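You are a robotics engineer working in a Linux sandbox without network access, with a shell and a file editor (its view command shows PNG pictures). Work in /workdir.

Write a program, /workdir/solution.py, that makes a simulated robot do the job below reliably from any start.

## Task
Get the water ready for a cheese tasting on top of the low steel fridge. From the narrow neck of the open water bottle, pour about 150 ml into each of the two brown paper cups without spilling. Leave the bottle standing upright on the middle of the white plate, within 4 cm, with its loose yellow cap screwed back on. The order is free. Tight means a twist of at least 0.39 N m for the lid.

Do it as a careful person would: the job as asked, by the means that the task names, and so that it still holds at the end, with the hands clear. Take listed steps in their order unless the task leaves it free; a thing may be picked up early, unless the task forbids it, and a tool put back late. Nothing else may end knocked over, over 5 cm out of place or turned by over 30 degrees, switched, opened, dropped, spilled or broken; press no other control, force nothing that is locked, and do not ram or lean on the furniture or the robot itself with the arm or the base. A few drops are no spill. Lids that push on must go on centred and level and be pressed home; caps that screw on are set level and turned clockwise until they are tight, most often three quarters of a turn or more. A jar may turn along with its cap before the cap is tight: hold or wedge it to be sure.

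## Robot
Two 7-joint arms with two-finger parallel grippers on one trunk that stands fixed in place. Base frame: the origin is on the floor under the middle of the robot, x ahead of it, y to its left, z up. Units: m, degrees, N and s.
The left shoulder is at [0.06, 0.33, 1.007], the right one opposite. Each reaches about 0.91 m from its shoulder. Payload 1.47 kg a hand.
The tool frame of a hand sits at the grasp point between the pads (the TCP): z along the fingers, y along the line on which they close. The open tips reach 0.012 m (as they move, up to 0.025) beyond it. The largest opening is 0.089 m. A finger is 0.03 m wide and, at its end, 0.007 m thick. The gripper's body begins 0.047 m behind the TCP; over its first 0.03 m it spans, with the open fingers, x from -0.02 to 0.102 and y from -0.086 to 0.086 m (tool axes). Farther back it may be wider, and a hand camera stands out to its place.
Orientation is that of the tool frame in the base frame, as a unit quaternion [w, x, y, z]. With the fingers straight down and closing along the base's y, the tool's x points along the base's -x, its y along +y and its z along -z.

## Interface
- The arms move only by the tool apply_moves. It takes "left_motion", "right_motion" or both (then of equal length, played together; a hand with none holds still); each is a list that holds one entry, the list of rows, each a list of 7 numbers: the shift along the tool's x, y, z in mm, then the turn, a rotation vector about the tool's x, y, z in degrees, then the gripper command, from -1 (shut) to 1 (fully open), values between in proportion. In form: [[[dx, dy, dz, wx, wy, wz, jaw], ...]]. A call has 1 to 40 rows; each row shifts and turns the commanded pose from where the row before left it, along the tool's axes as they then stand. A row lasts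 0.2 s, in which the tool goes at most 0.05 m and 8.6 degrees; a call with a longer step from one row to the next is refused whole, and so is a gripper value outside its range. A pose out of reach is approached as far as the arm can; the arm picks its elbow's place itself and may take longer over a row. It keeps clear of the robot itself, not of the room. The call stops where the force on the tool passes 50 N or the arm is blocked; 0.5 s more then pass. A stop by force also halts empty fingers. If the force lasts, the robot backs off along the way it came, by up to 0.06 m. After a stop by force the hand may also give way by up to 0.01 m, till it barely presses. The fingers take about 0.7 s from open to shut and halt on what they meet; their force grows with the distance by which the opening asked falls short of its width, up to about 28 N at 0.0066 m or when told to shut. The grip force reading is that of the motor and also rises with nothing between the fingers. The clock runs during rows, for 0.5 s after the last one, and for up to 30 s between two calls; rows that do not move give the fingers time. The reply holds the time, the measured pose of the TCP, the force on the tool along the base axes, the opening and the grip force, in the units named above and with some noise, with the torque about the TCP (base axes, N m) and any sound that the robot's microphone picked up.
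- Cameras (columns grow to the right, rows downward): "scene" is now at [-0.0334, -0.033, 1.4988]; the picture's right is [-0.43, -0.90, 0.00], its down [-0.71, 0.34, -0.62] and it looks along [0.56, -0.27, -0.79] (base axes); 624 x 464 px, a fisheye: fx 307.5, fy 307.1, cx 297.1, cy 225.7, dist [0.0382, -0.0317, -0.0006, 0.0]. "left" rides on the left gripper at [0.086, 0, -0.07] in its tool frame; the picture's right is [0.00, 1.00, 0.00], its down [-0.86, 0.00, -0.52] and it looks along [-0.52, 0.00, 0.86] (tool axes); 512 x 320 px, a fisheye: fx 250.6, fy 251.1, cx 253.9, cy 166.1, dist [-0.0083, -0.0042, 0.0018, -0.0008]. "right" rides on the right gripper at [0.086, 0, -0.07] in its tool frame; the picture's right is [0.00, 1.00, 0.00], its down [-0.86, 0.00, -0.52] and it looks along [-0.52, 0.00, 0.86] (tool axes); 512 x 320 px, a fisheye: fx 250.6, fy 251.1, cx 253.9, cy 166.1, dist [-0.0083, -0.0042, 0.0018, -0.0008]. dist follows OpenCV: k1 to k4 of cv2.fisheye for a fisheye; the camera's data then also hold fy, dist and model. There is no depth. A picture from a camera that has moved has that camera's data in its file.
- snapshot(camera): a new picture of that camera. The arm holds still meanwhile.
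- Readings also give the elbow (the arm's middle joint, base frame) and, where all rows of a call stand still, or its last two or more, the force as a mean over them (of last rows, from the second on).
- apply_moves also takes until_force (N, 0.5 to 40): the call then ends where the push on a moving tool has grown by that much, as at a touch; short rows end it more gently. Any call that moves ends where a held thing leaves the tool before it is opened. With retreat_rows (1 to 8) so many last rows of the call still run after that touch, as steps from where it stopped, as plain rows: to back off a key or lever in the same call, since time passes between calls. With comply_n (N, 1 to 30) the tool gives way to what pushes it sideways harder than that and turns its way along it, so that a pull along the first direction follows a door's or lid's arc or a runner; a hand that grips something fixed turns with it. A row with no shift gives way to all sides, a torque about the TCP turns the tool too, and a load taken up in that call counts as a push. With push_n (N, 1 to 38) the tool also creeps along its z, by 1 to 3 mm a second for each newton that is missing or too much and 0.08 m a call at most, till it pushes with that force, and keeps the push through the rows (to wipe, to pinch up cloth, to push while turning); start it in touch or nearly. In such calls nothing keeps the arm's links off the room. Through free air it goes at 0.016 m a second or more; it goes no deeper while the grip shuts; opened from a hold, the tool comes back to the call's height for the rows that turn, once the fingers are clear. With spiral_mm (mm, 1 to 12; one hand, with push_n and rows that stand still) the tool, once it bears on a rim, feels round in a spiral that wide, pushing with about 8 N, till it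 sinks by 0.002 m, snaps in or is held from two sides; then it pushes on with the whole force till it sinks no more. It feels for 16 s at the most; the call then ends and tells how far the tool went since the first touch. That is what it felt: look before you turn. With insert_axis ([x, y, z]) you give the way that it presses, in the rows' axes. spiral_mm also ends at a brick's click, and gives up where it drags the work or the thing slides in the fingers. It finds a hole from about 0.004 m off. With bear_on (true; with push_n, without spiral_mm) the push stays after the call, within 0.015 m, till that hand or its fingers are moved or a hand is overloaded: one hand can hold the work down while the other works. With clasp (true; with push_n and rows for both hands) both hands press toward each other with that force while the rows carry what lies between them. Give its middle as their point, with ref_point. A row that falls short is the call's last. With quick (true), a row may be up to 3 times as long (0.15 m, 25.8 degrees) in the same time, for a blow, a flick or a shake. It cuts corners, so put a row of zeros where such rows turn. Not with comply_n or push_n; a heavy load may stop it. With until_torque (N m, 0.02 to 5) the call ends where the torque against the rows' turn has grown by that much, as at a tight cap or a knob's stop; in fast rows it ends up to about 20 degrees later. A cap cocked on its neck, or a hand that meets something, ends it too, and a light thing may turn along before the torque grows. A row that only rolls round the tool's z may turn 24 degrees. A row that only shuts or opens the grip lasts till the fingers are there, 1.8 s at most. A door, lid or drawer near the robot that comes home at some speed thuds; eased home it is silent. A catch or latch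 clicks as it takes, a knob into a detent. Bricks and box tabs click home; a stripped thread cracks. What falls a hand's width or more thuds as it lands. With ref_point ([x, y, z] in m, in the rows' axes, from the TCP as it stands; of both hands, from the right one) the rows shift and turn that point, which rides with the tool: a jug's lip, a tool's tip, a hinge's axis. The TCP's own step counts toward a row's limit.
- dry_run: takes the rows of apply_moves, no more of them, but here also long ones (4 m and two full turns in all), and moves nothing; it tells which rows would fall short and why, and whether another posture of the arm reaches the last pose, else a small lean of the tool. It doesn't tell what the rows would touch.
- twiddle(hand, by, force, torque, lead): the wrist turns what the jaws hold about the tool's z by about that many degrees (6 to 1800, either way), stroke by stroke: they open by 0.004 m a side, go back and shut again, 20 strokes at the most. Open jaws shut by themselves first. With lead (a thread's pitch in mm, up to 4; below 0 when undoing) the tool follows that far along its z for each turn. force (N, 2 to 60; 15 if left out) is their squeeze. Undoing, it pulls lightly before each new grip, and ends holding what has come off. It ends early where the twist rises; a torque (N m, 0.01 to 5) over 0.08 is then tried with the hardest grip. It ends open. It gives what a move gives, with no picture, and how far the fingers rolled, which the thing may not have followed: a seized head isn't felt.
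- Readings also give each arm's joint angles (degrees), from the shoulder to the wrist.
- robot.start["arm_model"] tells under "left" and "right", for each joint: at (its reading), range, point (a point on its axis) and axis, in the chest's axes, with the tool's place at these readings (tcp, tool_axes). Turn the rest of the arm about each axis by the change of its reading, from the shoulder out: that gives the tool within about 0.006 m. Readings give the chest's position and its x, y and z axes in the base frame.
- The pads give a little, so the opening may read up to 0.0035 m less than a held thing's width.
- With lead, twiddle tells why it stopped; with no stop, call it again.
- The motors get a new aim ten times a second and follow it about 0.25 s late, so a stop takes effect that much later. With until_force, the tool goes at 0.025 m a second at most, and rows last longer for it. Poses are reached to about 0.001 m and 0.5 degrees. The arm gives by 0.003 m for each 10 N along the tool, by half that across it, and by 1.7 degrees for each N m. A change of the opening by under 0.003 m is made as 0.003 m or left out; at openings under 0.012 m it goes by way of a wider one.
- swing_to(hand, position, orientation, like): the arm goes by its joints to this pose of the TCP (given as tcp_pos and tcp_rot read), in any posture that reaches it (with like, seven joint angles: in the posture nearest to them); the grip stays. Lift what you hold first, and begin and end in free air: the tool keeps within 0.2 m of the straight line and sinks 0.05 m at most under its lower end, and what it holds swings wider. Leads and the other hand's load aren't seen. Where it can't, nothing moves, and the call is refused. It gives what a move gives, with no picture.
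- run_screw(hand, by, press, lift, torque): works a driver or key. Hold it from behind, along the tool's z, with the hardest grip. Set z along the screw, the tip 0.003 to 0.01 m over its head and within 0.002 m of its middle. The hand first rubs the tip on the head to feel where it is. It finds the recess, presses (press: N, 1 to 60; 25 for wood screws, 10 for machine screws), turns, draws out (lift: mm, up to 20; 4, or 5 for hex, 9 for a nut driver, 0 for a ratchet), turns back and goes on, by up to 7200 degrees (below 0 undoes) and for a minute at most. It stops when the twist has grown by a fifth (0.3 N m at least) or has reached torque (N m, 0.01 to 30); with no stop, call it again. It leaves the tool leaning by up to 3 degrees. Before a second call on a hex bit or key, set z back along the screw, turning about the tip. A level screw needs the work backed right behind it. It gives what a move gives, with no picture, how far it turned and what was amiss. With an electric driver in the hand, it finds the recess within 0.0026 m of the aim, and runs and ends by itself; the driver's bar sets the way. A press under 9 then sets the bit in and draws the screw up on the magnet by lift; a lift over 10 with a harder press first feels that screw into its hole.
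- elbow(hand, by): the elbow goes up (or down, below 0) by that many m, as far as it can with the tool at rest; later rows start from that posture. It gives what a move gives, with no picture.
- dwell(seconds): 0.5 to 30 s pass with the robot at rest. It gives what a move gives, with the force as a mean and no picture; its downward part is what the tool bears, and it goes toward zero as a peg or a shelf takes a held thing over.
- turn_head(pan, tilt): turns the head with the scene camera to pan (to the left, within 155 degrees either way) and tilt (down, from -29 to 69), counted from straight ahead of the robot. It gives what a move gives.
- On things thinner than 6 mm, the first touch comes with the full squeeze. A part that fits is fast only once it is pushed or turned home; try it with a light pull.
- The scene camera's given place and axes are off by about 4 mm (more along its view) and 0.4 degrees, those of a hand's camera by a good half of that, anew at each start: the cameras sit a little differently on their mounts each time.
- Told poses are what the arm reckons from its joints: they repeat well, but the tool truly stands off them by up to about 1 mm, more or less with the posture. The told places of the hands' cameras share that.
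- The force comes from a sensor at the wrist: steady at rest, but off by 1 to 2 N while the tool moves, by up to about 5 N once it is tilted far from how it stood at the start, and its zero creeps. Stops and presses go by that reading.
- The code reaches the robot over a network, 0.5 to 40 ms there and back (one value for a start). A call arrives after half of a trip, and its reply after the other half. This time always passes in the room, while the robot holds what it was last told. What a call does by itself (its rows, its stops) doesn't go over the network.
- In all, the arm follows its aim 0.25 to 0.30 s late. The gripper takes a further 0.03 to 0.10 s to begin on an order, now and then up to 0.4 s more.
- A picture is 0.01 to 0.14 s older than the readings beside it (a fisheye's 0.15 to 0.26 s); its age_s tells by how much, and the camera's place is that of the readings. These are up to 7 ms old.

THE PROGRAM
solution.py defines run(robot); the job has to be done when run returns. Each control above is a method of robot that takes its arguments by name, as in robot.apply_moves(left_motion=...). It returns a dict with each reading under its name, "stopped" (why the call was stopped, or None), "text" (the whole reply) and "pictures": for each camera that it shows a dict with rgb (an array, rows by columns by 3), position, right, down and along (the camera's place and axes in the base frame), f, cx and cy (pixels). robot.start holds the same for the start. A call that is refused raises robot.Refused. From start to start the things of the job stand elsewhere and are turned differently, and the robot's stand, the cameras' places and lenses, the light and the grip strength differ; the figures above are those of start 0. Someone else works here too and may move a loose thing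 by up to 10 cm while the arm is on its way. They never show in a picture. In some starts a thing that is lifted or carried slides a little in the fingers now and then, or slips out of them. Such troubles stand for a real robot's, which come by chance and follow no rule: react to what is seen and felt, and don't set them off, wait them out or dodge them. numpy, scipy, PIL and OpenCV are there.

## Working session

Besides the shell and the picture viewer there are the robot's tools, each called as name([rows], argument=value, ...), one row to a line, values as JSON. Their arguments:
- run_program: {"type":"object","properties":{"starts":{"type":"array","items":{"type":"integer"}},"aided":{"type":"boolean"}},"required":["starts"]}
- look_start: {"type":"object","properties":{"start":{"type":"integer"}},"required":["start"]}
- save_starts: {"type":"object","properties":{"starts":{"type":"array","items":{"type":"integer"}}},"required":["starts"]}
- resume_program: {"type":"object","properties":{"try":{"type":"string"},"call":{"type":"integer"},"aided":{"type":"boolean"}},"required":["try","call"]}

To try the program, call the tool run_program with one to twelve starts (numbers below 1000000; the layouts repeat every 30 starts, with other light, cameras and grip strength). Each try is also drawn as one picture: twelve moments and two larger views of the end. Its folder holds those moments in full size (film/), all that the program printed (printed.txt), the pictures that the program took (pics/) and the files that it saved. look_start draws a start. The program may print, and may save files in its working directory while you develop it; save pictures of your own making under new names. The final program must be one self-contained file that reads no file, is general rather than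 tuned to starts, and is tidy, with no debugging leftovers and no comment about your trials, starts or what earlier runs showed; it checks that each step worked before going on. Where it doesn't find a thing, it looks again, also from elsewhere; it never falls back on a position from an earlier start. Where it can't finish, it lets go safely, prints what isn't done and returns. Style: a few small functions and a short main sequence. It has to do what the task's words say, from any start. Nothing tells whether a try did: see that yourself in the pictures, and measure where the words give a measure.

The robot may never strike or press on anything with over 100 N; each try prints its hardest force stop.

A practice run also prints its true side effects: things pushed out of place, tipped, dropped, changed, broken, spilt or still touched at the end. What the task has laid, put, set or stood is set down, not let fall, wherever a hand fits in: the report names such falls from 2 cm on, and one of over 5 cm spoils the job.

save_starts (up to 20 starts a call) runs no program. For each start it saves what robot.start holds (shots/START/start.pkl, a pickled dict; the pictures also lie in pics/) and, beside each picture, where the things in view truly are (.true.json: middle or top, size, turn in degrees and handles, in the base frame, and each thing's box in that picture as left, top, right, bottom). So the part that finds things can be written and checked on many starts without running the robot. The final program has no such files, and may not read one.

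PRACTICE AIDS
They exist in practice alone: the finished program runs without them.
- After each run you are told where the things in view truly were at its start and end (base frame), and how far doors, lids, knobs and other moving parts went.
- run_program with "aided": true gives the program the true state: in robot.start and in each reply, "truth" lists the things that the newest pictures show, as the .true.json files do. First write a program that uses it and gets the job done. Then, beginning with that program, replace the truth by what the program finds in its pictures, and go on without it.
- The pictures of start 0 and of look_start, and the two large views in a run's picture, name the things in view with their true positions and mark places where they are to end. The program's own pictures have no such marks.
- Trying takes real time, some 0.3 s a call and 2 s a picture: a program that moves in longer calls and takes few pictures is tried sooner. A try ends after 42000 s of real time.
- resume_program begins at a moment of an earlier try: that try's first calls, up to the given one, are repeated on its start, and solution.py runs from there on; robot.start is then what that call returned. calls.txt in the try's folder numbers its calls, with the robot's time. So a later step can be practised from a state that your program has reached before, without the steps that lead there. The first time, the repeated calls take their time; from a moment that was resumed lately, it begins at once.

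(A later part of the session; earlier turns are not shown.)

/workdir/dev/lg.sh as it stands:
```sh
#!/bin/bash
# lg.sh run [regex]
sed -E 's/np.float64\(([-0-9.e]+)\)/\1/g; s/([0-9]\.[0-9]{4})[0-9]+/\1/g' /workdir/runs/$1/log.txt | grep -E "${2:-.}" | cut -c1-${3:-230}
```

```bash
cd /workdir && diff /tmp/srcE/60_steps.py src/60_steps.py; diff /tmp/srcE/50_job.py src/50_job.py; cat /tmp/s2.py /tmp/s3.py
```

```text
17,19c17,20
< def grip_bottle(job, hand, squeeze):
<     hand.close_on("bottle", 2 * BOTTLE_R, squeeze)
<     if not job.tight and not sits_well(hand, hand.look()):
---
> def grip_bottle(job, hand):
>     hand.close_on("bottle", 2 * BOTTLE_R, BOTTLE_SQUEEZE)
>     hand.ring = hand.pose.local(above(job.places["bottle"], job.foot + RING_H))
>     if not find_ring(hand, hand.look()):
24c25
<     """Lift the bottle and weigh its water."""
---
>     """Lift the bottle; the first time, weigh its water."""
27c28,32
<     grip_bottle(job, hand, 0.014)
---
>     grip_bottle(job, hand)
>     hand.go(hand.origin.moved(0.03 * UP), speed=0.3)
>     if not sits_well(hand, hand.look()):
>         hand.feel(hand.origin)
>         raise Trouble("the bottle slid as it was lifted")
29,30c34
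<     hand.go(hand.origin.moved(0.02 * UP), speed=0.3)
<     job.in_bottle = (hand.weight() - bare - 0.3) / 0.00981
---
>     job.in_bottle = job.in_bottle or max((hand.weight() - bare - 0.3) / 0.00981, 2 * SERVING)
33a38,45
> def keep_hold(job, hand, view):
>     """A bottle that has slid too far is stood down close by, for a new grip."""
>     if not sits_well(hand, view):
>         hand.go(lifted(hand, hand.pose), speed=0.7)
>         stand_bottle(job, hand)
>         raise Trouble("the bottle slid in the hand")
> 
> 
59,61c71,73
<     if not job.tight and not sits_well(hand, view := hand.look()):
<         follow_swing(hand, view)
<     options = [(bonus + extra, [side_pose(xy, foot + GRASP_H + up, azimuth, hand.pitch) for up in (CLEAR_H, 0)], (xy, foot))
---
>     haste = 0 if sits_well(hand, hand.look()) else 0.15
>     options = [(bonus + extra - haste * np.linalg.norm(xy - hand.pose.position[:2]),
>                 [standing_pose(hand, xy, height, azimuth) for height in (CLEAR_H, foot)], (xy, foot, azimuth))
63c75
<     (over, down), (xy, foot) = choose(job, hand, options, job.pillars("plate"), WIDE, bottle_balls(hand))
---
>     (over, _), (xy, foot, azimuth) = choose(job, hand, options, job.pillars("plate"), WIDE, bottle_balls(hand))
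64a77,78
>     view = hand.look()
>     sits_well(hand, view)
67c81
<     hand.set_down(down)
---
>     hand.set_down(standing_pose(hand, xy, foot, azimuth))
75c75
<             for pose in [] if hand.holds == "bottle" else [*stations, parked(hand)]:
---
>             for pose in [] if hand.holds else [*stations, parked(hand)]:
108c108
< def bottle_axes(hand, swing=0):
---
> def bottle_axes(hand):
111c111
<     return hand.pose.axes @ axes(0, hand.pitch + swing).T * [narrow ** -0.6, narrow, 1]
---
>     return hand.pose.axes @ axes(0, hand.pitch).T * [narrow ** -0.6, narrow, 1]
114,118c114,117
< def ring_in_hand(hand, view, swing=0):
<     """Where the tool has the ring of a bottle that has swung that far between the pads, and how well that fits."""
<     frame = bottle_axes(hand, swing)
<     ring = hand.pose.position + (RING_H - GRASP_H) * frame[:, 2]
<     for reach, step, gap in (((0.021, 0.006, 0.027), 0.0015, 0.001), ((0.003, 0.0012, 0.0012), 0.0003, 0.0005)):
---
> def find_ring(hand, view):
>     """Note where the tool has the ring of the held bottle; whether it was seen."""
>     frame, ring = bottle_axes(hand), hand.pose.position + hand.pose.axes @ hand.ring
>     for reach, step, gap in (((0.021, 0.006, 0.03), 0.0015, 0.001), ((0.003, 0.0012, 0.0012), 0.0003, 0.0005)):
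121c120,122
<     return hand.pose.local(ring), quality
---
>     if quality > 0.33:
>         hand.ring = hand.pose.local(ring)
>     return quality > 0.33
125,135c126,130
<     """Whether the bottle is still where the hand first saw it."""
<     ring, quality = ring_in_hand(hand, view)
<     if quality > 0.33 and hand.ring is None:
<         hand.ring = ring
<     return quality > 0.33 and np.linalg.norm(ring - hand.ring) < 0.008
< 
< 
< def follow_swing(hand, view):
<     """Find the pitch of the hand at which a bottle that has swung is upright again."""
<     quality, swing = max((ring_in_hand(hand, view, swing)[1], swing) for swing in range(-9, 25, 3))
<     hand.pitch += swing * (quality > 0.33)
---
>     """Keep track of a bottle that slides and swings between the pads; whether the grip is still good."""
>     lean = bearing(hand.ring[::2])
>     seen = find_ring(hand, view)
>     hand.pitch += 0.7 * (lean - bearing(hand.ring[::2]))
>     return seen and hand.grasp < SLID_H and hand.pitch < SLID_PITCH
import sys; sys.path.insert(0,'dev')
from data import *
exec(src('10','20','30','40','50'))
np.set_printoptions(precision=2,suppress=True,linewidth=200)
for run,lo,hi,xy in (('016_start11',170,183,(0.508,0.325)),('016_start11',184,196,(0.508,0.325)),('016_start11',197,209,(0.508,0.325)),('016_start68',234,247,(0.539,0.252)),('016_start68',266,279,(0.539,0.252))):
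    V=[v for v in pickle.load(open(f'runs/{run}/views.pkl','rb')) if lo<=v[0]<=hi]; W=[View(v[3]) for v in V]
    sc=partial(bottle_score,foot=PLATE_FLOOR)
    print(run,[v[1][0] for v in V],'at truth',np.array([sc(w,np.array(xy)) for w in W]),'own peak',np.array([peak([w],sc,grid(xy,0.01,0.001))[1] for w in W]))
    for name,S in (('all',W),('right+head',W[3:])):
        p,q=search(S,sc,0.005); print('   ',name,p.round(3).tolist(),round(q/0.28,2))
import sys; sys.path.insert(0,'dev')
from data import *
from lib0 import quat2mat
exec(src('10','20','30','40','50'))
np.set_printoptions(precision=1,suppress=True,linewidth=200)
class H:
    grasp=Hand.grasp
    def __getitem__(s,k): return s.w
_peak=peak
def peak(*a):
    global Q
    r=_peak(*a); Q=r[1]; return r
def set_(h,r,side): h.pose=Pose(r[side+'_tcp_pos'],quat2mat(r[side+'_tcp_rot'])); h.w=r[side+'_grip_width']
for v in pickle.load(open('runs/017_start61/views.pkl','rb')):
    if v[4]=='_run':
        h=H(); set_(h,v[2],'right'); h.pitch=10; b=[t for t in v[2]['truth'] if t['name']=='water bottle'][0]; true=h.pose.local(np.array(b['centre'])+(RING_H-0.1065)*UP); h.ring=true
        find_ring(h,View(v[3])); print(v[0],round(Q,2),(h.ring-true)@axes(0,10).T*1000,round(h.grasp,3))
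for run in ('014_start2','016_start77'):
  for v in pickle.load(open(f'runs/{run}/views.pkl','rb')):
    r=v[2]
    if v[1]=='left' and v[4]=='stand_bottle' and 0.05<r['left_grip_width']<0.06 and r['clock']>200:
        h=H(); set_(h,r,'left'); h.pitch=10; h.ring=0.08*UP@axes(0,10); ok=sits_well(h,View(v[3])); print('closed',run,v[0],round(Q,2),h.ring@axes(0,10).T*1000,round(h.grasp,3),round(h.pitch,1))
# tracking over whole carries
for f in sorted(glob.glob('runs/016_start*/views.pkl')):
    h=None; out=[]
    for v in pickle.load(open(f,'rb')):
        r=v[2]; side=v[1]
        if side=='scene' or not(0.05<r[side+'_grip_width']<0.06 and r[side+'_finger_force']>3) or v[4] in('cap_height',): continue
        b=[t for t in r['truth'] if t['name']=='water bottle']
        if v[4]=='grip_bottle':
            h=H(); set_(h,r,side); h.pitch=round(np.degrees(np.arcsin(-h.pose.axes[2,2]))); h.ring=0.08*UP@axes(0,h.pitch); find_ring(h,View(v[3])); h.side=side
        elif h and h.side==side:
            set_(h,r,side); sits_well(h,View(v[3]))
            if b and np.linalg.norm(h.pose.position-b[0]['centre'])<0.07:
                t=np.degrees(np.arccos((h.pose.axes@(UP@axes(0,h.pitch)))[2])); g=0.1065-(UP@axes(0,h.pitch))@h.pose.local(np.array(b[0]['centre']))
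                out.append('%+.0f/%+.0f'%(t-b[0]['tilt'],(h.grasp-g)*1000))
    print(f.split('/')[1],' '.join(out))
```

```bash
cd /workdir && dev/lg.sh 016_start62 '' 260 | head -90; cat runs/016_start62/printed.txt; ls runs/016_start62
```

```text
[5 14s] park left [ 22. -53. -13. 107.  -3.  81. -11.]
[6 14s] park right [-15. -48.  -4. 106.  24.  86. -34.]
[19 25s] find_things {'first cup': ([0.848, 0.05], 1.85), 'second cup': ([0.544, -0.022], 1.54), 'plate': ([0.572, 0.412], 1.86), 'cap': ([0.76, 0.12], 2.32), 'bottle': ([0.525, 0.1], 2.95)}
[19 25s] survey front 0.47 clutter 550
[19 25s] room_to_grip [7.]
[20 25s] choose left 10 az -20 gap 57 spare 30 from [ 21. -53. -12. 107.  -2.  81. -11.]
[23 34s] locate bottle [0.522 0.097] 0.83 guess [0.525 0.1  ] [([0.522, 0.099, 0.976], 0, -75.0)]
[25 35s] locate bottle [0.522 0.094] 0.94 guess [0.525 0.1  ] [([0.522, 0.099, 0.976], 0, -75.0)]
[28 40s] close_on left [0.5225, 0.0944, 0.9881] F [0.6, 0.5, 1.2] w 0.0564 17.6 q [106. -76. -91. 150.  -6.  -9. -75.]
[29 40s] ring_in_hand left first [-4.7  1.1  5.4] q 0.62 swing 0 w 0.0564 [([0.522, 0.098, 0.977], 0, -76.0)]
[34 47s] park left [ 39. -44. -31. 127.   4.  13. -25.]
[35 49s] take_bottle 380 WEIGHT ml 427 left [0.5309, 0.3401, 1.3603] F [0.0, -0.3, -4.1] w 0.0559 15.5 q [ 39. -44. -31. 127.   4.  13. -25.]
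[36 49s] ring_in_hand left moved [-1.3  0.3 -2.1] q 0.63 swing 0 w 0.0559 [([0.53, 0.341, 1.348], 2, -35.0)]
[36 49s] room_to_grip [-1000.    -2.    -6.    -2.     9.    19.    41.    67.    94.    89.    -1.     3.    13.    39.    62.    91.    85.    41.    69.    89.    49.]
[37 49s] choose left (array([0.61, 0.16]), 0) az -17 gap 70 spare 30 from [ 39. -44. -31. 127.   4.  13. -25.]
[40 63s] apply_moves ["stopped in row 19 (left hand): the force on the tool changed by as much as was asked; the commanded pose now lies on the row's line, as far along as the tool got"]
[40 63s] feel True left [0.6101, 0.161, 0.9896] F [-0.1, 0.0, -3.4] w 0.0559 15.6 q [ 50.  24. -38. 144.  -5. -65.  16.]
[41 64s] let_go left [0.6101, 0.161, 0.9897] F [0.1, -0.2, -0.1] w 0.0889 0.1 q [ 50.  24. -38. 144.  -5. -65.  16.] [([0.76, 0.12, 0.876], 0, -90.0)] [([0.613, 0.161, 0.977], 0, -32.0)]
[44 70s] park left [ -7. -49.  -6. 107.  18.  83. -29.]
[44 70s] stand_bottle [([0.613, 0.16, 0.977], 0, -32.0)]
[45 70s] choose right 17 az 20 gap 39 spare 23 from [-14. -49.  -4. 106.  23.  85. -33.]
[48 76s] locate bottle [0.613 0.163] 0.97 guess [0.61 0.16] [([0.613, 0.16, 0.977], 0, -32.0)]
[50 77s] locate bottle [0.613  0.1645] 0.97 guess [0.61 0.16] [([0.613, 0.16, 0.977], 0, -32.0)]
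[53 82s] close_on right [0.61, 0.1621, 0.9916] F [-0.2, -3.3, 0.6] w 0.0572 16.8 q [-102.  -43.  143.  105.   27.  -29.    7.]
[54 82s] ring_in_hand right first [ 7.8  1.4 -4.2] q 0.71 swing 0 w 0.0572 [([0.613, 0.163, 0.977], 1, -31.0)]
[59 92s] park right [ -2. -33.  -5. 118.  47.  34. -52.]
[60 93s] take_bottle 361 WEIGHT ml 609 right [0.5308, -0.3409, 1.3591] F [0.0, -1.1, -5.9] w 0.0567 15.1 q [ -2. -33.  -5. 118.  47.  34. -52.]
[61 93s] choose right (55.7420, -85) az 20 gap 34 spare 29 from [ -2. -33.  -5. 118.  47.  34. -52.]
[63 101s] locate first cup [0.842  0.0485] 0.9 guess [0.848 0.05 ] [([0.843, 0.045, 0.926], 0, -9.0), ([0.543, -0.026, 0.926], 0, -88.0)]
[63 101s] ring_in_hand right moved [-3.4 -0.6 -3.6] q 0.74 swing 0 w 0.0564 [([0.718, 0.052, 1.087], 40, 4.0)]
[66 117s] pour 90 left 271
[68 120s] locate first cup [0.8426 0.0487] 0.92 guess [0.8426 0.0487] [([0.843, 0.045, 0.926], 0, -9.0), ([0.543, -0.026, 0.926], 0, -88.0)]
[68 120s] water_in_cup 102 expected 90
[68 120s] ring_in_hand right moved [-4.3 -0.6 -3.6] q 0.73 swing 0 w 0.0556 [([0.719, 0.051, 1.088], 40, 9.0)]
[70 131s] pour 39 left 232
[72 134s] locate first cup [0.8423 0.0484] 0.92 guess [0.8423 0.0484] [([0.843, 0.045, 0.926], 0, -9.0), ([0.543, -0.026, 0.926], 0, -88.0)]
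[72 134s] water_in_cup 138 expected 141
[72 134s] ring_in_hand right moved [-4.6 -0.6 -3.3] q 0.73 swing 0 w 0.0556 [([0.72, 0.051, 1.087], 40, 9.0)]
[74 142s] pour 12 left 220
[76 144s] locate first cup [0.8423 0.0496] 0.84 guess [0.8423 0.0481] [([0.843, 0.045, 0.926], 0, -9.0), ([0.543, -0.026, 0.926], 0, -88.0)]
[76 144s] water_in_cup 152 expected 150
[78 152s] fill_cup WEIGHT ml 489 served 152
[79 152s] choose right (57.4658, -85) az 20 gap 107 spare 34 from [ -3. -33.  -4. 118.  48.  34. -53.]
[80 158s] apply_moves ['heard: thud', 'stopped in row 13 (right hand): the held thing left the tool; the commanded pose is now the measured one']
[80 158s] GO FAILED fill_cup [ 0.081 40.805] [ 0.4278 -0.0223  1.1029] right [0.4413, -0.0669, 1.1691] F [0.2, -1.7, -1.7] w 0.0499 0.0 q [ 30. -37.   3. 144.  90.  19. -94.]
[80 158s] fill_cup RAISED Trouble('the right arm did not get to its place')
[81 158s] park left [ -7. -49.  -6. 106.  18.  83. -28.]
[82 159s] apply_moves ['heard: thud']
[82 159s] let_go right [0.4413, -0.0669, 1.1692] F [0.4, -1.7, -1.8] w 0.0889 0.0 q [ 30. -37.   3. 144.  90.  19. -94.] [([0.76, 0.12, 0.876], 0, -90.0)] [([0.45, -0.409, 0.031], 90, 106.0)]
[85 162s] park right [ -9. -49.  -6. 106.  19.  84. -30.]
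[98 174s] find_things {'first cup': ([0.846, 0.05], 1.9), 'second cup': ([0.546, -0.022], 1.59), 'plate': ([0.572, 0.412], 1.86), 'cap': ([0.76, 0.125], 2.6), 'bottle': ([0.675, -0.01], 0.38)}
[111 188s] find_things {'first cup': ([0.844, 0.05], 1.82), 'second cup': ([0.544, -0.022], 1.31), 'plate': ([0.572, 0.412], 1.87), 'cap': ([0.76, 0.125], 2.65), 'bottle': ([0.72, -0.52], 0.28)}
[124 201s] find_things {'first cup': ([0.842, 0.048], 1.99), 'second cup': ([0.544, -0.022], 1.76), 'plate': ([0.572, 0.412], 1.88), 'cap': ([0.76, 0.125], 2.42), 'bottle': ([0.68, -0.185], 0.44)}
[124 201s] survey RAISED Trouble("the bottle can't be found")
[125 201s] park left [ -3. -50.  -7. 107.  15.  82. -26.]
[126 201s] park right [ -5. -49.  -7. 106.  16.  84. -28.]
[139 214s] find_things {'first cup': ([0.848, 0.05], 1.86), 'second cup': ([0.542, -0.022], 1.53), 'plate': ([0.572, 0.412], 1.86), 'cap': ([0.76, 0.125], 2.52), 'bottle': ([0.675, -0.005], 0.42)}
[152 228s] find_things {'first cup': ([0.842, 0.05], 1.81), 'second cup': ([0.546, -0.022], 1.26), 'plate': ([0.572, 0.412], 1.87), 'cap': ([0.76, 0.125], 2.65), 'bottle': ([0.72, -0.52], 0.27)}
[165 242s] find_things {'first cup': ([0.846, 0.048], 1.98), 'second cup': ([0.546, -0.022], 1.75), 'plate': ([0.572, 0.412], 1.86), 'cap': ([0.76, 0.125], 2.46), 'bottle': ([0.68, -0.185], 0.45)}
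[165 242s] survey RAISED Trouble("the bottle can't be found")
[166 242s] park left [ -0. -50.  -8. 106.  13.  82. -25.]
[167 242s] park right [ -2. -50.  -8. 106.  15.  83. -26.]
[180 256s] find_things {'first cup': ([0.844, 0.05], 1.97), 'second cup': ([0.546, -0.022], 1.6), 'plate': ([0.572, 0.412], 1.86), 'cap': ([0.76, 0.125], 2.62), 'bottle': ([0.675, -0.005], 0.42)}
[193 270s] find_things {'first cup': ([0.842, 0.05], 1.78), 'second cup': ([0.544, -0.022], 1.28), 'plate': ([0.572, 0.412], 1.88), 'cap': ([0.76, 0.125], 2.63), 'bottle': ([0.71, -0.07], 0.28)}
[206 284s] find_things {'first cup': ([0.848, 0.048], 1.95), 'second cup': ([0.546, -0.022], 1.72), 'plate': ([0.572, 0.412], 1.86), 'cap': ([0.76, 0.125], 2.4), 'bottle': ([0.68, -0.185], 0.41)}
[206 284s] survey RAISED Trouble("the bottle can't be found")
[207 284s] park left [  3. -50.  -9. 107.  11.  82. -23.]
[208 284s] park right [  0. -50.  -8. 106.  13.  82. -24.]
[221 297s] find_things {'first cup': ([0.846, 0.05], 1.89), 'second cup': ([0.544, -0.022], 1.57), 'plate': ([0.572, 0.412], 1.83), 'cap': ([0.76, 0.125], 2.5), 'bottle': ([0.675, -0.005], 0.47)}
[234 312s] find_things {'first cup': ([0.844, 0.05], 1.84), 'second cup': ([0.546, -0.022], 1.3), 'plate': ([0.572, 0.412], 1.87), 'cap': ([0.76, 0.125], 2.7), 'bottle': ([0.79, -0.525], 0.29)}
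[247 326s] find_things {'first cup': ([0.848, 0.05], 1.96), 'second cup': ([0.546, -0.022], 1.7), 'plate': ([0.572, 0.412], 1.87), 'cap': ([0.76, 0.125], 2.43), 'bottle': ([0.68, -0.185], 0.4)}
[247 326s] survey RAISED Trouble("the bottle can't be found")
[248 326s] park left [  4. -51.  -9. 107.  10.  82. -22.]
[249 326s] park right [  4. -51.  -9. 107.  11.  82. -22.]
[262 339s] find_things {'first cup': ([0.844, 0.05], 1.94), 'second cup': ([0.546, -0.022], 1.61), 'plate': ([0.572, 0.412], 1.85), 'cap': ([0.76, 0.125], 2.6), 'bottle': ([0.675, -0.005], 0.46)}
[275 354s] find_things {'first cup': ([0.846, 0.05], 1.83), 'second cup': ([0.546, -0.022], 1.34), 'plate': ([0.572, 0.412], 1.87), 'cap': ([0.76, 0.125], 2.7), 'bottle': ([0.72, -0.525], 0.28)}
[288 367s] find_things {'first cup': ([0.842, 0.048], 1.97), 'second cup': ([0.544, -0.022], 1.73), 'plate': ([0.572, 0.412], 1.86), 'cap': ([0.76, 0.125], 2.45), 'bottle': ([0.68, -0.185], 0.44)}
[288 367s] survey RAISED Trouble("the bottle can't be found")
[289 367s] park left [  7. -51. -10. 107.   8.  82. -20.]
[290 367s] park right [  5. -51.  -9. 107.   9.  82. -21.]
[303 381s] find_things {'first cup': ([0.844, 0.05], 1.91), 'second cup': ([0.544, -0.022], 1.59), 'plate': ([0.572, 0.412], 1.84), 'cap': ([0.76, 0.125], 2.55), 'bottle': ([0.675, -0.005], 0.4)}
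[316 396s] find_things {'first cup': ([0.844, 0.05], 1.78), 'second cup': ([0.544, -0.022], 1.27), 'plate': ([0.572, 0.412], 1.85), 'cap': ([0.76, 0.125], 2.55), 'bottle': ([0.63, -0.525], 0.27)}
[329 411s] find_things {'first cup': ([0.844, 0.048], 1.98), 'second cup': ([0.544, -0.022], 1.75), 'plate': ([0.572, 0.412], 1.85), 'cap': ([0.76, 0.125], 2.42), 'bottle': ([0.68, -0.185], 0.41)}
[329 411s] survey RAISED Trouble("the bottle can't be found")
[330 411s] park left [  8. -51. -10. 107.   7.  82. -19.]
[331 411s] park right [  7. -51. -10. 106.   8.  82. -20.]
[344 424s] find_things {'first cup': ([0.846, 0.05], 1.89), 'second cup': ([0.546, -0.022], 1.57), 'plate': ([0.572, 0.412], 1.86), 'cap': ([0.76, 0.125], 2.59), 'bottle': ([0.675, -0.005], 0.39)}
[357 440s] find_things {'first cup': ([0.846, 0.05], 1.8), 'second cup': ([0.546, -0.022], 1.32), 'plate': ([0.572, 0.412], 1.87), 'cap': ([0.76, 0.125], 2.69), 'bottle': ([0.71, -0.07], 0.27)}
[370 453s] find_things {'first cup': ([0.848, 0.05], 2.01), 'second cup': ([0.546, -0.022], 1.77), 'plate': ([0.572, 0.412], 1.86), 'cap': ([0.76, 0.125], 2.47), 'bottle': ([0.68, -0.185], 0.43)}
[370 453s] survey RAISED Trouble("the bottle can't be found")
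Starting afresh: the right arm did not get to its place.
Starting afresh: the bottle can't be found.
Starting afresh: the bottle can't be found.
Starting afresh: the bottle can't be found.
Starting afresh: the bottle can't be found.
Starting afresh: the bottle can't be found.
Starting afresh: the bottle can't be found.
Starting afresh: the bottle can't be found.
Starting afresh: the bottle can't be found.
Starting afresh: the bottle can't be found.
Not done: water in the second cup, cap screwed on, bottle on the plate
calls.txt
film
film.png
log.txt
pics
printed.txt
solution.py
state.pkl
views.pkl
```

```bash
cd /workdir && dev/lg.sh 016_start77 '' 260 | head -120; cat runs/016_start77/calls.txt | head -150
```

```text
[5 14s] park left [  6. -51. -10. 106.   9.  82. -21.]
[6 14s] park right [  7. -51. -10. 107.   8.  82. -20.]
[19 25s] find_things {'first cup': ([0.75, -0.076], 1.94), 'second cup': ([0.44, -0.078], 1.36), 'plate': ([0.588, 0.372], 1.84), 'cap': ([0.66, 0.07], 2.57), 'bottle': ([0.545, -0.045], 2.82)}
[19 25s] survey front 0.378 clutter 578
[19 25s] room_to_grip [7.]
[20 25s] choose left 10 az -20 gap 18 spare 31 from [  6. -50. -10. 106.   9.  82. -21.]
[23 34s] locate bottle [ 0.545 -0.045] 0.85 guess [ 0.545 -0.045] [([0.546, -0.045, 0.976], 0, -88.0)]
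[25 36s] locate bottle [ 0.545 -0.045] 0.93 guess [ 0.545 -0.045] [([0.546, -0.045, 0.976], 0, -88.0)]
[28 41s] close_on left [0.5471, -0.0443, 0.9887] F [0.8, -0.6, 2.6] w 0.0562 16.8 q [ 144.  -66. -104.   98.   22.   52. -102.]
[29 41s] ring_in_hand left first [ 4.4 -0.6 -1.5] q 0.57 swing 0 w 0.0562 [([0.547, -0.046, 0.976], 0, -88.0)]
[34 50s] park left [ 28. -40. -23. 126.  28.  16. -43.]
[35 52s] take_bottle 389 WEIGHT ml 423 left [0.5319, 0.3393, 1.3612] F [0.0, -0.1, -4.1] w 0.0551 14.9 q [ 28. -40. -23. 126.  28.  16. -43.]
[36 52s] ring_in_hand left moved [ -8.5   0.3 -12. ] q 0.7 swing 0 w 0.0551 [([0.532, 0.339, 1.337], 4, -5.0)]
[36 52s] ring_in_hand left moved [ -7.3   0.  -15.6] q 0.6 swing -9 w 0.0551 [([0.532, 0.339, 1.337], 4, -5.0)]
[36 52s] ring_in_hand left moved [ -8.2   0.3 -14. ] q 0.63 swing -6 w 0.0551 [([0.532, 0.339, 1.337], 4, -5.0)]
[36 52s] ring_in_hand left moved [ -8.3   0.3 -12.9] q 0.67 swing -3 w 0.0551 [([0.532, 0.339, 1.337], 4, -5.0)]
[36 52s] ring_in_hand left moved [ -8.5   0.3 -12. ] q 0.7 swing 0 w 0.0551 [([0.532, 0.339, 1.337], 4, -5.0)]
[36 52s] ring_in_hand left moved [ -8.6   0.3 -11.2] q 0.71 swing 3 w 0.0551 [([0.532, 0.339, 1.337], 4, -5.0)]
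[36 52s] ring_in_hand left moved [ -8.7   0.3 -10.6] q 0.71 swing 6 w 0.0551 [([0.532, 0.339, 1.337], 4, -5.0)]
[36 52s] ring_in_hand left moved [-8.9  0.3 -9.7] q 0.7 swing 9 w 0.0551 [([0.532, 0.339, 1.337], 4, -5.0)]
[36 52s] ring_in_hand left moved [-9.1  0.3 -8.8] q 0.68 swing 12 w 0.0551 [([0.532, 0.339, 1.337], 4, -5.0)]
[36 52s] ring_in_hand left moved [-9.   0.3 -8.4] q 0.66 swing 15 w 0.0551 [([0.532, 0.339, 1.337], 4, -5.0)]
[36 52s] ring_in_hand left moved [-9.5  0.3 -7.4] q 0.62 swing 18 w 0.0551 [([0.532, 0.339, 1.337], 4, -5.0)]
[36 52s] ring_in_hand left moved [-9.3  0.3 -7.2] q 0.56 swing 21 w 0.0551 [([0.532, 0.339, 1.337], 4, -5.0)]
[36 52s] ring_in_hand left moved [-13.5   0.6  -2.5] q 0.4 swing 24 w 0.0551 [([0.532, 0.339, 1.337], 4, -5.0)]
[36 52s] follow_swing pitch 13
[36 52s] room_to_grip [62. -7. -3. -5. -2.  2. 10. 30. 56. 81. 94. 92. 92. 93. -5. -5. -2.  3. 13. 35. 56. 71. 68. 67. 67. -1.  1.  6. 22. 43. 60. 74. 45. 44. 25. 41. 60. 48. 48. 49. 27.]
[37 52s] choose left (array([0.588, 0.372]), 0.0065) az 5 gap 61 spare 27 from [ 28. -40. -23. 126.  28.  16. -43.]
[41 66s] locate plate [0.594 0.366] 0.68 guess [0.588 0.372] [([0.59, 0.37, 0.88], 0, 6.0)]
[43 71s] apply_moves ["stopped in row 14 (left hand): the force on the tool changed by as much as was asked; the commanded pose now lies on the row's line, as far along as the tool got"]
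[43 71s] feel True left [0.5888, 0.3719, 1.0072] F [0.1, -0.2, -4.2] w 0.0551 15.0 q [ 48.  13. -57. 154.  -6. -59.  14.]
[44 72s] let_go left [0.5888, 0.3722, 1.0076] F [0.0, -0.2, -0.1] w 0.0889 0.1 q [ 48.  14. -57. 154.  -6. -59.  14.] [([0.66, 0.07, 0.876], 0, -90.0)] [([0.589, 0.372, 0.983], 0, 20.0)]
[47 77s] park left [-27. -48.  -2. 106.  30.  89. -39.]
[47 77s] stand_bottle [([0.589, 0.372, 0.983], 0, 20.0)]
[48 77s] choose right 17 az 20 gap 39 spare 25 from [  7. -51. -10. 107.   8.  81. -20.]
[51 84s] locate bottle [0.5865 0.369 ] 0.96 guess [0.588 0.372] [([0.589, 0.372, 0.983], 0, 20.0)]
[53 86s] locate bottle [0.5865 0.369 ] 0.94 guess [0.588 0.372] [([0.589, 0.372, 0.983], 0, 20.0)]
[56 91s] close_on right [0.5844, 0.3662, 0.999] F [-6.3, 1.8, 3.6] w 0.0554 16.9 q [-104.  -68.  135.   60.   14.   -6.   30.]
[57 91s] ring_in_hand right first [ 8.6 -2.2 -6.3] q 0.76 swing 0 w 0.0554 [([0.591, 0.371, 0.983], 1, 21.0)]
[62 102s] park right [ 20. -37. -18. 121.  24.  26. -37.]
[63 103s] take_bottle 387 WEIGHT ml 389 right [0.5281, -0.3387, 1.3621] F [-4.6, 0.7, -3.8] w 0.0554 16.5 q [ 20. -37. -18. 121.  24.  26. -37.]
[64 103s] choose right (45.2094, -85) az 20 gap 53 spare 33 from [ 20. -37. -18. 121.  24.  26. -37.]
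[66 111s] locate first cup [ 0.7485 -0.0805] 0.85 guess [ 0.75  -0.076] [([0.751, -0.078, 0.926], 0, -96.0), ([0.438, -0.077, 0.926], 0, -33.0)]
[66 111s] ring_in_hand right moved [-0.3  0.   0.3] q 0.73 swing 0 w 0.0554 [([0.629, -0.046, 1.087], 41, 36.0)]
[69 127s] pour 90 left 297
[71 130s] locate first cup [ 0.7487 -0.0785] 0.84 guess [ 0.7487 -0.08  ] [([0.751, -0.078, 0.926], 0, -96.0), ([0.438, -0.077, 0.926], 0, -33.0)]
[71 130s] water_in_cup 96 expected 90
[71 130s] ring_in_hand right moved [-0.6 -0.   0.3] q 0.74 swing 0 w 0.0554 [([0.63, -0.045, 1.087], 40, 36.0)]
[73 141s] pour 42 left 255
[75 144s] locate first cup [ 0.7491 -0.078 ] 0.84 guess [ 0.7491 -0.078 ] [([0.751, -0.078, 0.926], 0, -96.0), ([0.438, -0.077, 0.926], 0, -33.0)]
[75 144s] water_in_cup 135 expected 138
[75 144s] ring_in_hand right moved [-0.6  0.   0.6] q 0.73 swing 0 w 0.0554 [([0.63, -0.045, 1.086], 40, 36.0)]
[77 152s] pour 15 left 240
[79 155s] locate first cup [ 0.7494 -0.079 ] 0.83 guess [ 0.7494 -0.079 ] [([0.751, -0.078, 0.926], 0, -96.0), ([0.438, -0.077, 0.926], 0, -33.0)]
[79 155s] water_in_cup 156 expected 150
[81 162s] fill_cup WEIGHT ml 241 served 156
[82 162s] choose right (88.5506, -85) az 20 gap 67 spare 29 from [ 17. -36. -17. 120.  29.  28. -40.]
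[84 169s] locate second cup [ 0.437  -0.0795] 0.86 guess [ 0.44  -0.078] [([0.751, -0.078, 0.926], 0, -96.0), ([0.438, -0.077, 0.926], 0, -33.0)]
[84 169s] ring_in_hand right moved [-6.   0.8 -6.3] q 0.73 swing 0 w 0.0551 [([0.332, -0.141, 1.081], 38, 80.0)]
[84 169s] fill_cup RAISED Trouble('the bottle has shifted in the hand')
[85 169s] park left [-26. -48.  -2. 106.  30.  89. -39.]
[88 176s] park right [ 17. -36. -16. 120.  29.  27. -40.]
[95 181s] find_things {'first cup': ([0.752, -0.076], 1.98), 'second cup': ([0.44, -0.076], 1.43), 'plate': ([0.588, 0.372], 1.72), 'cap': ([0.66, 0.07], 3.04)}
[95 181s] survey front 0.378 clutter 578
[96 181s] ring_in_hand right moved [-5.1  0.6 -6.3] q 0.73 swing 0 w 0.0551 [([0.538, -0.337, 1.338], 2, 6.0)]
[96 181s] ring_in_hand right moved [-4.8  0.3 -9.1] q 0.64 swing -9 w 0.0551 [([0.538, -0.337, 1.338], 2, 6.0)]
[96 181s] ring_in_hand right moved [-4.   0.6 -9.1] q 0.65 swing -6 w 0.0551 [([0.538, -0.337, 1.338], 2, 6.0)]
[96 181s] ring_in_hand right moved [-5.1  0.6 -7. ] q 0.71 swing -3 w 0.0551 [([0.538, -0.337, 1.338], 2, 6.0)]
[96 181s] ring_in_hand right moved [-5.1  0.6 -6.3] q 0.73 swing 0 w 0.0551 [([0.538, -0.337, 1.338], 2, 6.0)]
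[96 181s] ring_in_hand right moved [-4.8  0.6 -6. ] q 0.74 swing 3 w 0.0551 [([0.538, -0.337, 1.338], 2, 6.0)]
[96 181s] ring_in_hand right moved [-5.3  0.6 -4.7] q 0.75 swing 6 w 0.0551 [([0.538, -0.337, 1.338], 2, 6.0)]
[96 181s] ring_in_hand right moved [-5.5  0.6 -3.8] q 0.74 swing 9 w 0.0551 [([0.538, -0.337, 1.338], 2, 6.0)]
[96 181s] ring_in_hand right moved [-5.7  0.6 -3. ] q 0.73 swing 12 w 0.0551 [([0.538, -0.337, 1.338], 2, 6.0)]
[96 181s] ring_in_hand right moved [-5.6  0.6 -2.5] q 0.68 swing 15 w 0.0551 [([0.538, -0.337, 1.338], 2, 6.0)]
[96 181s] ring_in_hand right moved [-9.3  1.1  2.6] q 0.39 swing 18 w 0.0551 [([0.538, -0.337, 1.338], 2, 6.0)]
[96 181s] ring_in_hand right moved [-17.   -0.3  12.3] q 0.2 swing 21 w 0.0551 [([0.538, -0.337, 1.338], 2, 6.0)]
[96 181s] ring_in_hand right moved [-26.5   3.8  23.6] q 0.11 swing 24 w 0.0551 [([0.538, -0.337, 1.338], 2, 6.0)]
[96 181s] follow_swing pitch 23
[96 181s] room_to_grip [62. -7. -4. -6. -2.  1.  9. 28. 54. 79. 94. 92. 92. 93. -5. -4. -2.  2. 12. 33. 54. 71. 68. 67. 67. -1.  1.  6. 21. 42. 58. 74. 45. 44. 24. 40. 59. 48. 48. 49. 27.]
[97 181s] choose right (array([0.588, 0.372]), 0.0065) az 53 gap 59 spare 14 from [ 17. -36. -16. 120.  29.  27. -40.]
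[101 199s] locate plate [0.582 0.372] 0.64 guess [0.588 0.372] [([0.59, 0.37, 0.88], 0, 6.0)]
[103 205s] apply_moves ["stopped in row 15 (right hand): the force on the tool changed by as much as was asked; the commanded pose now lies on the row's line, as far along as the tool got"]
[103 205s] feel True right [0.5875, 0.3723, 1.0085] F [-3.8, 0.5, 1.4] w 0.0551 15.6 q [ 47.  60.   7.  54. -30.  -0.  24.]
[104 206s] let_go right [0.5875, 0.3723, 1.0085] F [-4.4, 0.0, 1.3] w 0.0889 0.1 q [ 47.  60.   7.  54. -30.  -0.  24.] [([0.66, 0.07, 0.876], 0, -90.0)] [([0.591, 0.377, 0.983], 0, 39.0)]
[107 213s] park right [ 20. -54. -12. 107.  -2.  81. -12.]
[107 213s] stand_bottle [([0.591, 0.377, 0.983], 0, 39.0)]
[107 213s] room_to_grip [62.]
[108 213s] choose right 17 az 20 gap 34 spare 23 from [ 20. -54. -12. 107.  -2.  81. -12.]
[111 220s] locate bottle [0.588  0.3735] 0.96 guess [0.588 0.372] [([0.591, 0.377, 0.983], 0, 39.0)]
[113 222s] locate bottle [0.588 0.372] 0.92 guess [0.588 0.372] [([0.591, 0.377, 0.983], 0, 39.0)]
[116 227s] close_on right [0.5852, 0.3723, 0.998] F [-6.5, -0.4, 3.3] w 0.0562 16.4 q [-103.  -70.  129.   56.    4.   -1.   46.]
[117 227s] ring_in_hand right first [10.1 -2.8 -6.3] q 0.75 swing 0 w 0.0562 [([0.592, 0.377, 0.983], 1, 39.0)]
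[122 238s] park right [ 32. -40. -26. 121.   6.  25. -24.]
[123 240s] take_bottle 258 WEIGHT ml 284 right [0.5274, -0.3387, 1.3608] F [-4.8, 0.0, -2.8] w 0.0547 16.2 q [ 32. -40. -26. 121.   6.  25. -24.]
[124 240s] choose right (93.7596, -85) az 20 gap 57 spare 32 from [ 32. -40. -26. 121.   6.  25. -24.]
[126 246s] locate second cup [ 0.4385 -0.079 ] 0.84 guess [ 0.44  -0.076] [([0.751, -0.078, 0.926], 0, -96.0), ([0.438, -0.077, 0.926], 0, -33.0)]
[126 246s] ring_in_hand right moved [-5.   0.6 -0.9] q 0.75 swing 0 w 0.0547 [([0.337, -0.148, 1.087], 40, 112.0)]
[129 263s] pour 90 left 168
[131 266s] locate second cup [ 0.4395 -0.0778] 0.87 guess [ 0.4395 -0.0778] [([0.751, -0.078, 0.926], 0, -96.0), ([0.438, -0.077, 0.926], 0, -33.0)]
[131 266s] water_in_cup 79 expected 90
[131 266s] ring_in_hand right moved [-5.   0.9 -1.2] q 0.73 swing 0 w 0.0547 [([0.337, -0.148, 1.087], 40, 112.0)]
[134 279s] pour 51 left 117
[136 282s] locate second cup [ 0.438  -0.0793] 0.87 guess [ 0.4395 -0.0778] [([0.751, -0.078, 0.926], 0, -96.0), ([0.438, -0.077, 0.926], 0, -33.0)]
[136 282s] water_in_cup 122 expected 129
[136 282s] ring_in_hand right moved [-5.   0.9 -0.6] q 0.74 swing 0 w 0.0547 [([0.339, -0.147, 1.087], 40, 113.0)]
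[138 292s] pour 28 left 90
[140 295s] locate second cup [ 0.4375 -0.0792] 0.85 guess [ 0.4375 -0.0792] [([0.751, -0.078, 0.926], 0, -96.0), ([0.438, -0.077, 0.926], 0, -33.0)]
[140 295s] water_in_cup 149 expected 150
[142 302s] fill_cup WEIGHT ml 133 served 149
[143 302s] choose left (array([0.66, 0.07]), 52) az -13 gap 65 spare 38 from [-25. -48.  -2. 105.  30.  89. -38.]
[146 307s] locate cap [0.6615 0.07  ] 0.65 guess [0.66 0.07] [([0.66, 0.07, 0.876], 0, -90.0)]
[148 308s] locate cap [0.66   0.0685] 0.82 guess [0.66 0.07] [([0.66, 0.07, 0.876], 0, -90.0)]
[149 312s] feel False left [0.6549, 0.0698, 0.9004] F [0.1, 0.3, -0.5] w 0.05 0.0 q [-111.  -31.  137.  114.   49.    9.  -22.]
[150 314s] close_on left [0.6549, 0.0697, 0.9005] F [-0.1, 0.2, -0.4] w 0.0313 16.1 q [-111.  -31.  137.  114.   49.    9.  -22.]
[151 319s] take_cap [([0.536, 0.337, 1.338], 0, -98.0)]
[152 319s] ring_in_hand right moved [-14.9   0.6  -5.1] q 0.66 swing 0 w 0.0544 [([0.535, -0.339, 1.339], 6, 34.0)]
[152 319s] ring_in_hand right moved [-15.1   0.6  -7.4] q 0.49 swing -9 w 0.0544 [([0.535, -0.339, 1.339], 6, 34.0)]
[152 319s] ring_in_hand right moved [-14.9   0.6  -6.6] q 0.55 swing -6 w 0.0544 [([0.535, -0.339, 1.339], 6, 34.0)]
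[152 319s] ring_in_hand right moved [-15.2   0.6  -5.6] q 0.61 swing -3 w 0.0544 [([0.535, -0.339, 1.339], 6, 34.0)]
[152 319s] ring_in_hand right moved [-14.9   0.6  -5.1] q 0.66 swing 0 w 0.0544 [([0.535, -0.339, 1.339], 6, 34.0)]
1 1.4 s turn_head
2 7.2 s apply_moves
3 8.2 s turn_head
4 14.2 s apply_moves
5 14.3 s dry_run
6 14.3 s dry_run
7 15.9 s apply_moves
8 15.9 s snapshot
9 17.6 s apply_moves
10 17.6 s snapshot
11 19.8 s apply_moves
12 19.9 s snapshot
13 21.5 s apply_moves
14 21.5 s snapshot
15 23.1 s apply_moves
16 23.1 s snapshot
17 25.4 s apply_moves
18 25.4 s snapshot
19 25.4 s snapshot
20 29.3 s dry_run
21 31.2 s apply_moves
22 34.4 s apply_moves
23 34.4 s snapshot
24 35.9 s apply_moves
25 35.9 s snapshot
26 37.9 s apply_moves
27 39.5 s dwell
28 41.2 s apply_moves
29 41.2 s snapshot
30 42.6 s apply_moves
31 44.1 s dwell
32 45.9 s apply_moves
33 46.0 s dry_run
34 50.0 s apply_moves
35 51.5 s dwell
36 51.5 s snapshot
37 62.8 s dry_run
38 65.5 s apply_moves
39 65.5 s snapshot
40 65.6 s snapshot
41 65.6 s snapshot
42 67.7 s apply_moves
43 71.1 s apply_moves
44 72.3 s apply_moves
45 74.5 s apply_moves
46 74.5 s dry_run
47 77.1 s apply_moves
48 77.5 s dry_run
49 79.6 s apply_moves
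50 84.0 s apply_moves
51 84.0 s snapshot
52 85.5 s apply_moves
53 85.5 s snapshot
54 87.5 s apply_moves
55 89.0 s dwell
56 90.8 s apply_moves
57 90.8 s snapshot
58 92.3 s apply_moves
59 93.8 s dwell
60 95.6 s apply_moves
61 95.7 s dry_run
62 101.8 s apply_moves
63 103.4 s dwell
64 105.3 s dry_run
65 110.6 s apply_moves
66 110.7 s snapshot
67 113.6 s apply_moves
68 122.2 s apply_moves
69 127.0 s apply_moves
70 129.8 s apply_moves
71 129.8 s snapshot
72 133.0 s apply_moves
73 141.0 s apply_moves
74 143.8 s apply_moves
75 143.8 s snapshot
76 147.0 s apply_moves
77 152.2 s apply_moves
78 155.0 s apply_moves
79 155.1 s snapshot
80 160.4 s apply_moves
81 161.9 s dwell
82 164.2 s dry_run
83 169.4 s apply_moves
84 169.4 s snapshot
85 169.7 s dry_run
86 172.3 s apply_moves
87 172.3 s dry_run
88 175.7 s apply_moves
89 177.3 s apply_moves
90 177.3 s snapshot
91 178.9 s apply_moves
92 179.0 s snapshot
93 181.2 s apply_moves
94 181.2 s snapshot
95 181.3 s snapshot
96 182.2 s snapshot
97 192.5 s dry_run
98 198.9 s apply_moves
99 198.9 s snapshot
100 199.0 s snapshot
101 199.1 s snapshot
102 201.2 s apply_moves
103 204.8 s apply_moves
104 206.0 s apply_moves
105 208.1 s apply_moves
106 208.2 s dry_run
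107 212.8 s apply_moves
108 213.7 s dry_run
109 215.8 s apply_moves
110 220.2 s apply_moves
111 220.2 s snapshot
112 221.6 s apply_moves
113 221.7 s snapshot
114 223.7 s apply_moves
115 225.2 s dwell
116 227.0 s apply_moves
117 227.0 s snapshot
118 228.3 s apply_moves
119 229.9 s dwell
120 231.7 s apply_moves
121 231.7 s dry_run
122 237.9 s apply_moves
123 239.5 s dwell
124 241.2 s dry_run
125 246.5 s apply_moves
126 246.5 s snapshot
127 249.7 s apply_moves
128 258.3 s apply_moves
129 262.9 s apply_moves
130 265.9 s apply_moves
131 265.9 s snapshot
132 269.4 s apply_moves
133 278.0 s apply_moves
134 278.8 s apply_moves
135 281.8 s apply_moves
136 281.8 s snapshot
137 285.2 s apply_moves
138 291.6 s apply_moves
139 294.8 s apply_moves
140 294.8 s snapshot
141 300.2 s apply_moves
142 301.7 s dwell
143 302.1 s dry_run
144 305.3 s apply_moves
145 306.9 s apply_moves
146 306.9 s snapshot
147 308.4 s apply_moves
148 308.5 s snapshot
149 312.4 s apply_moves
150 313.9 s apply_moves
```

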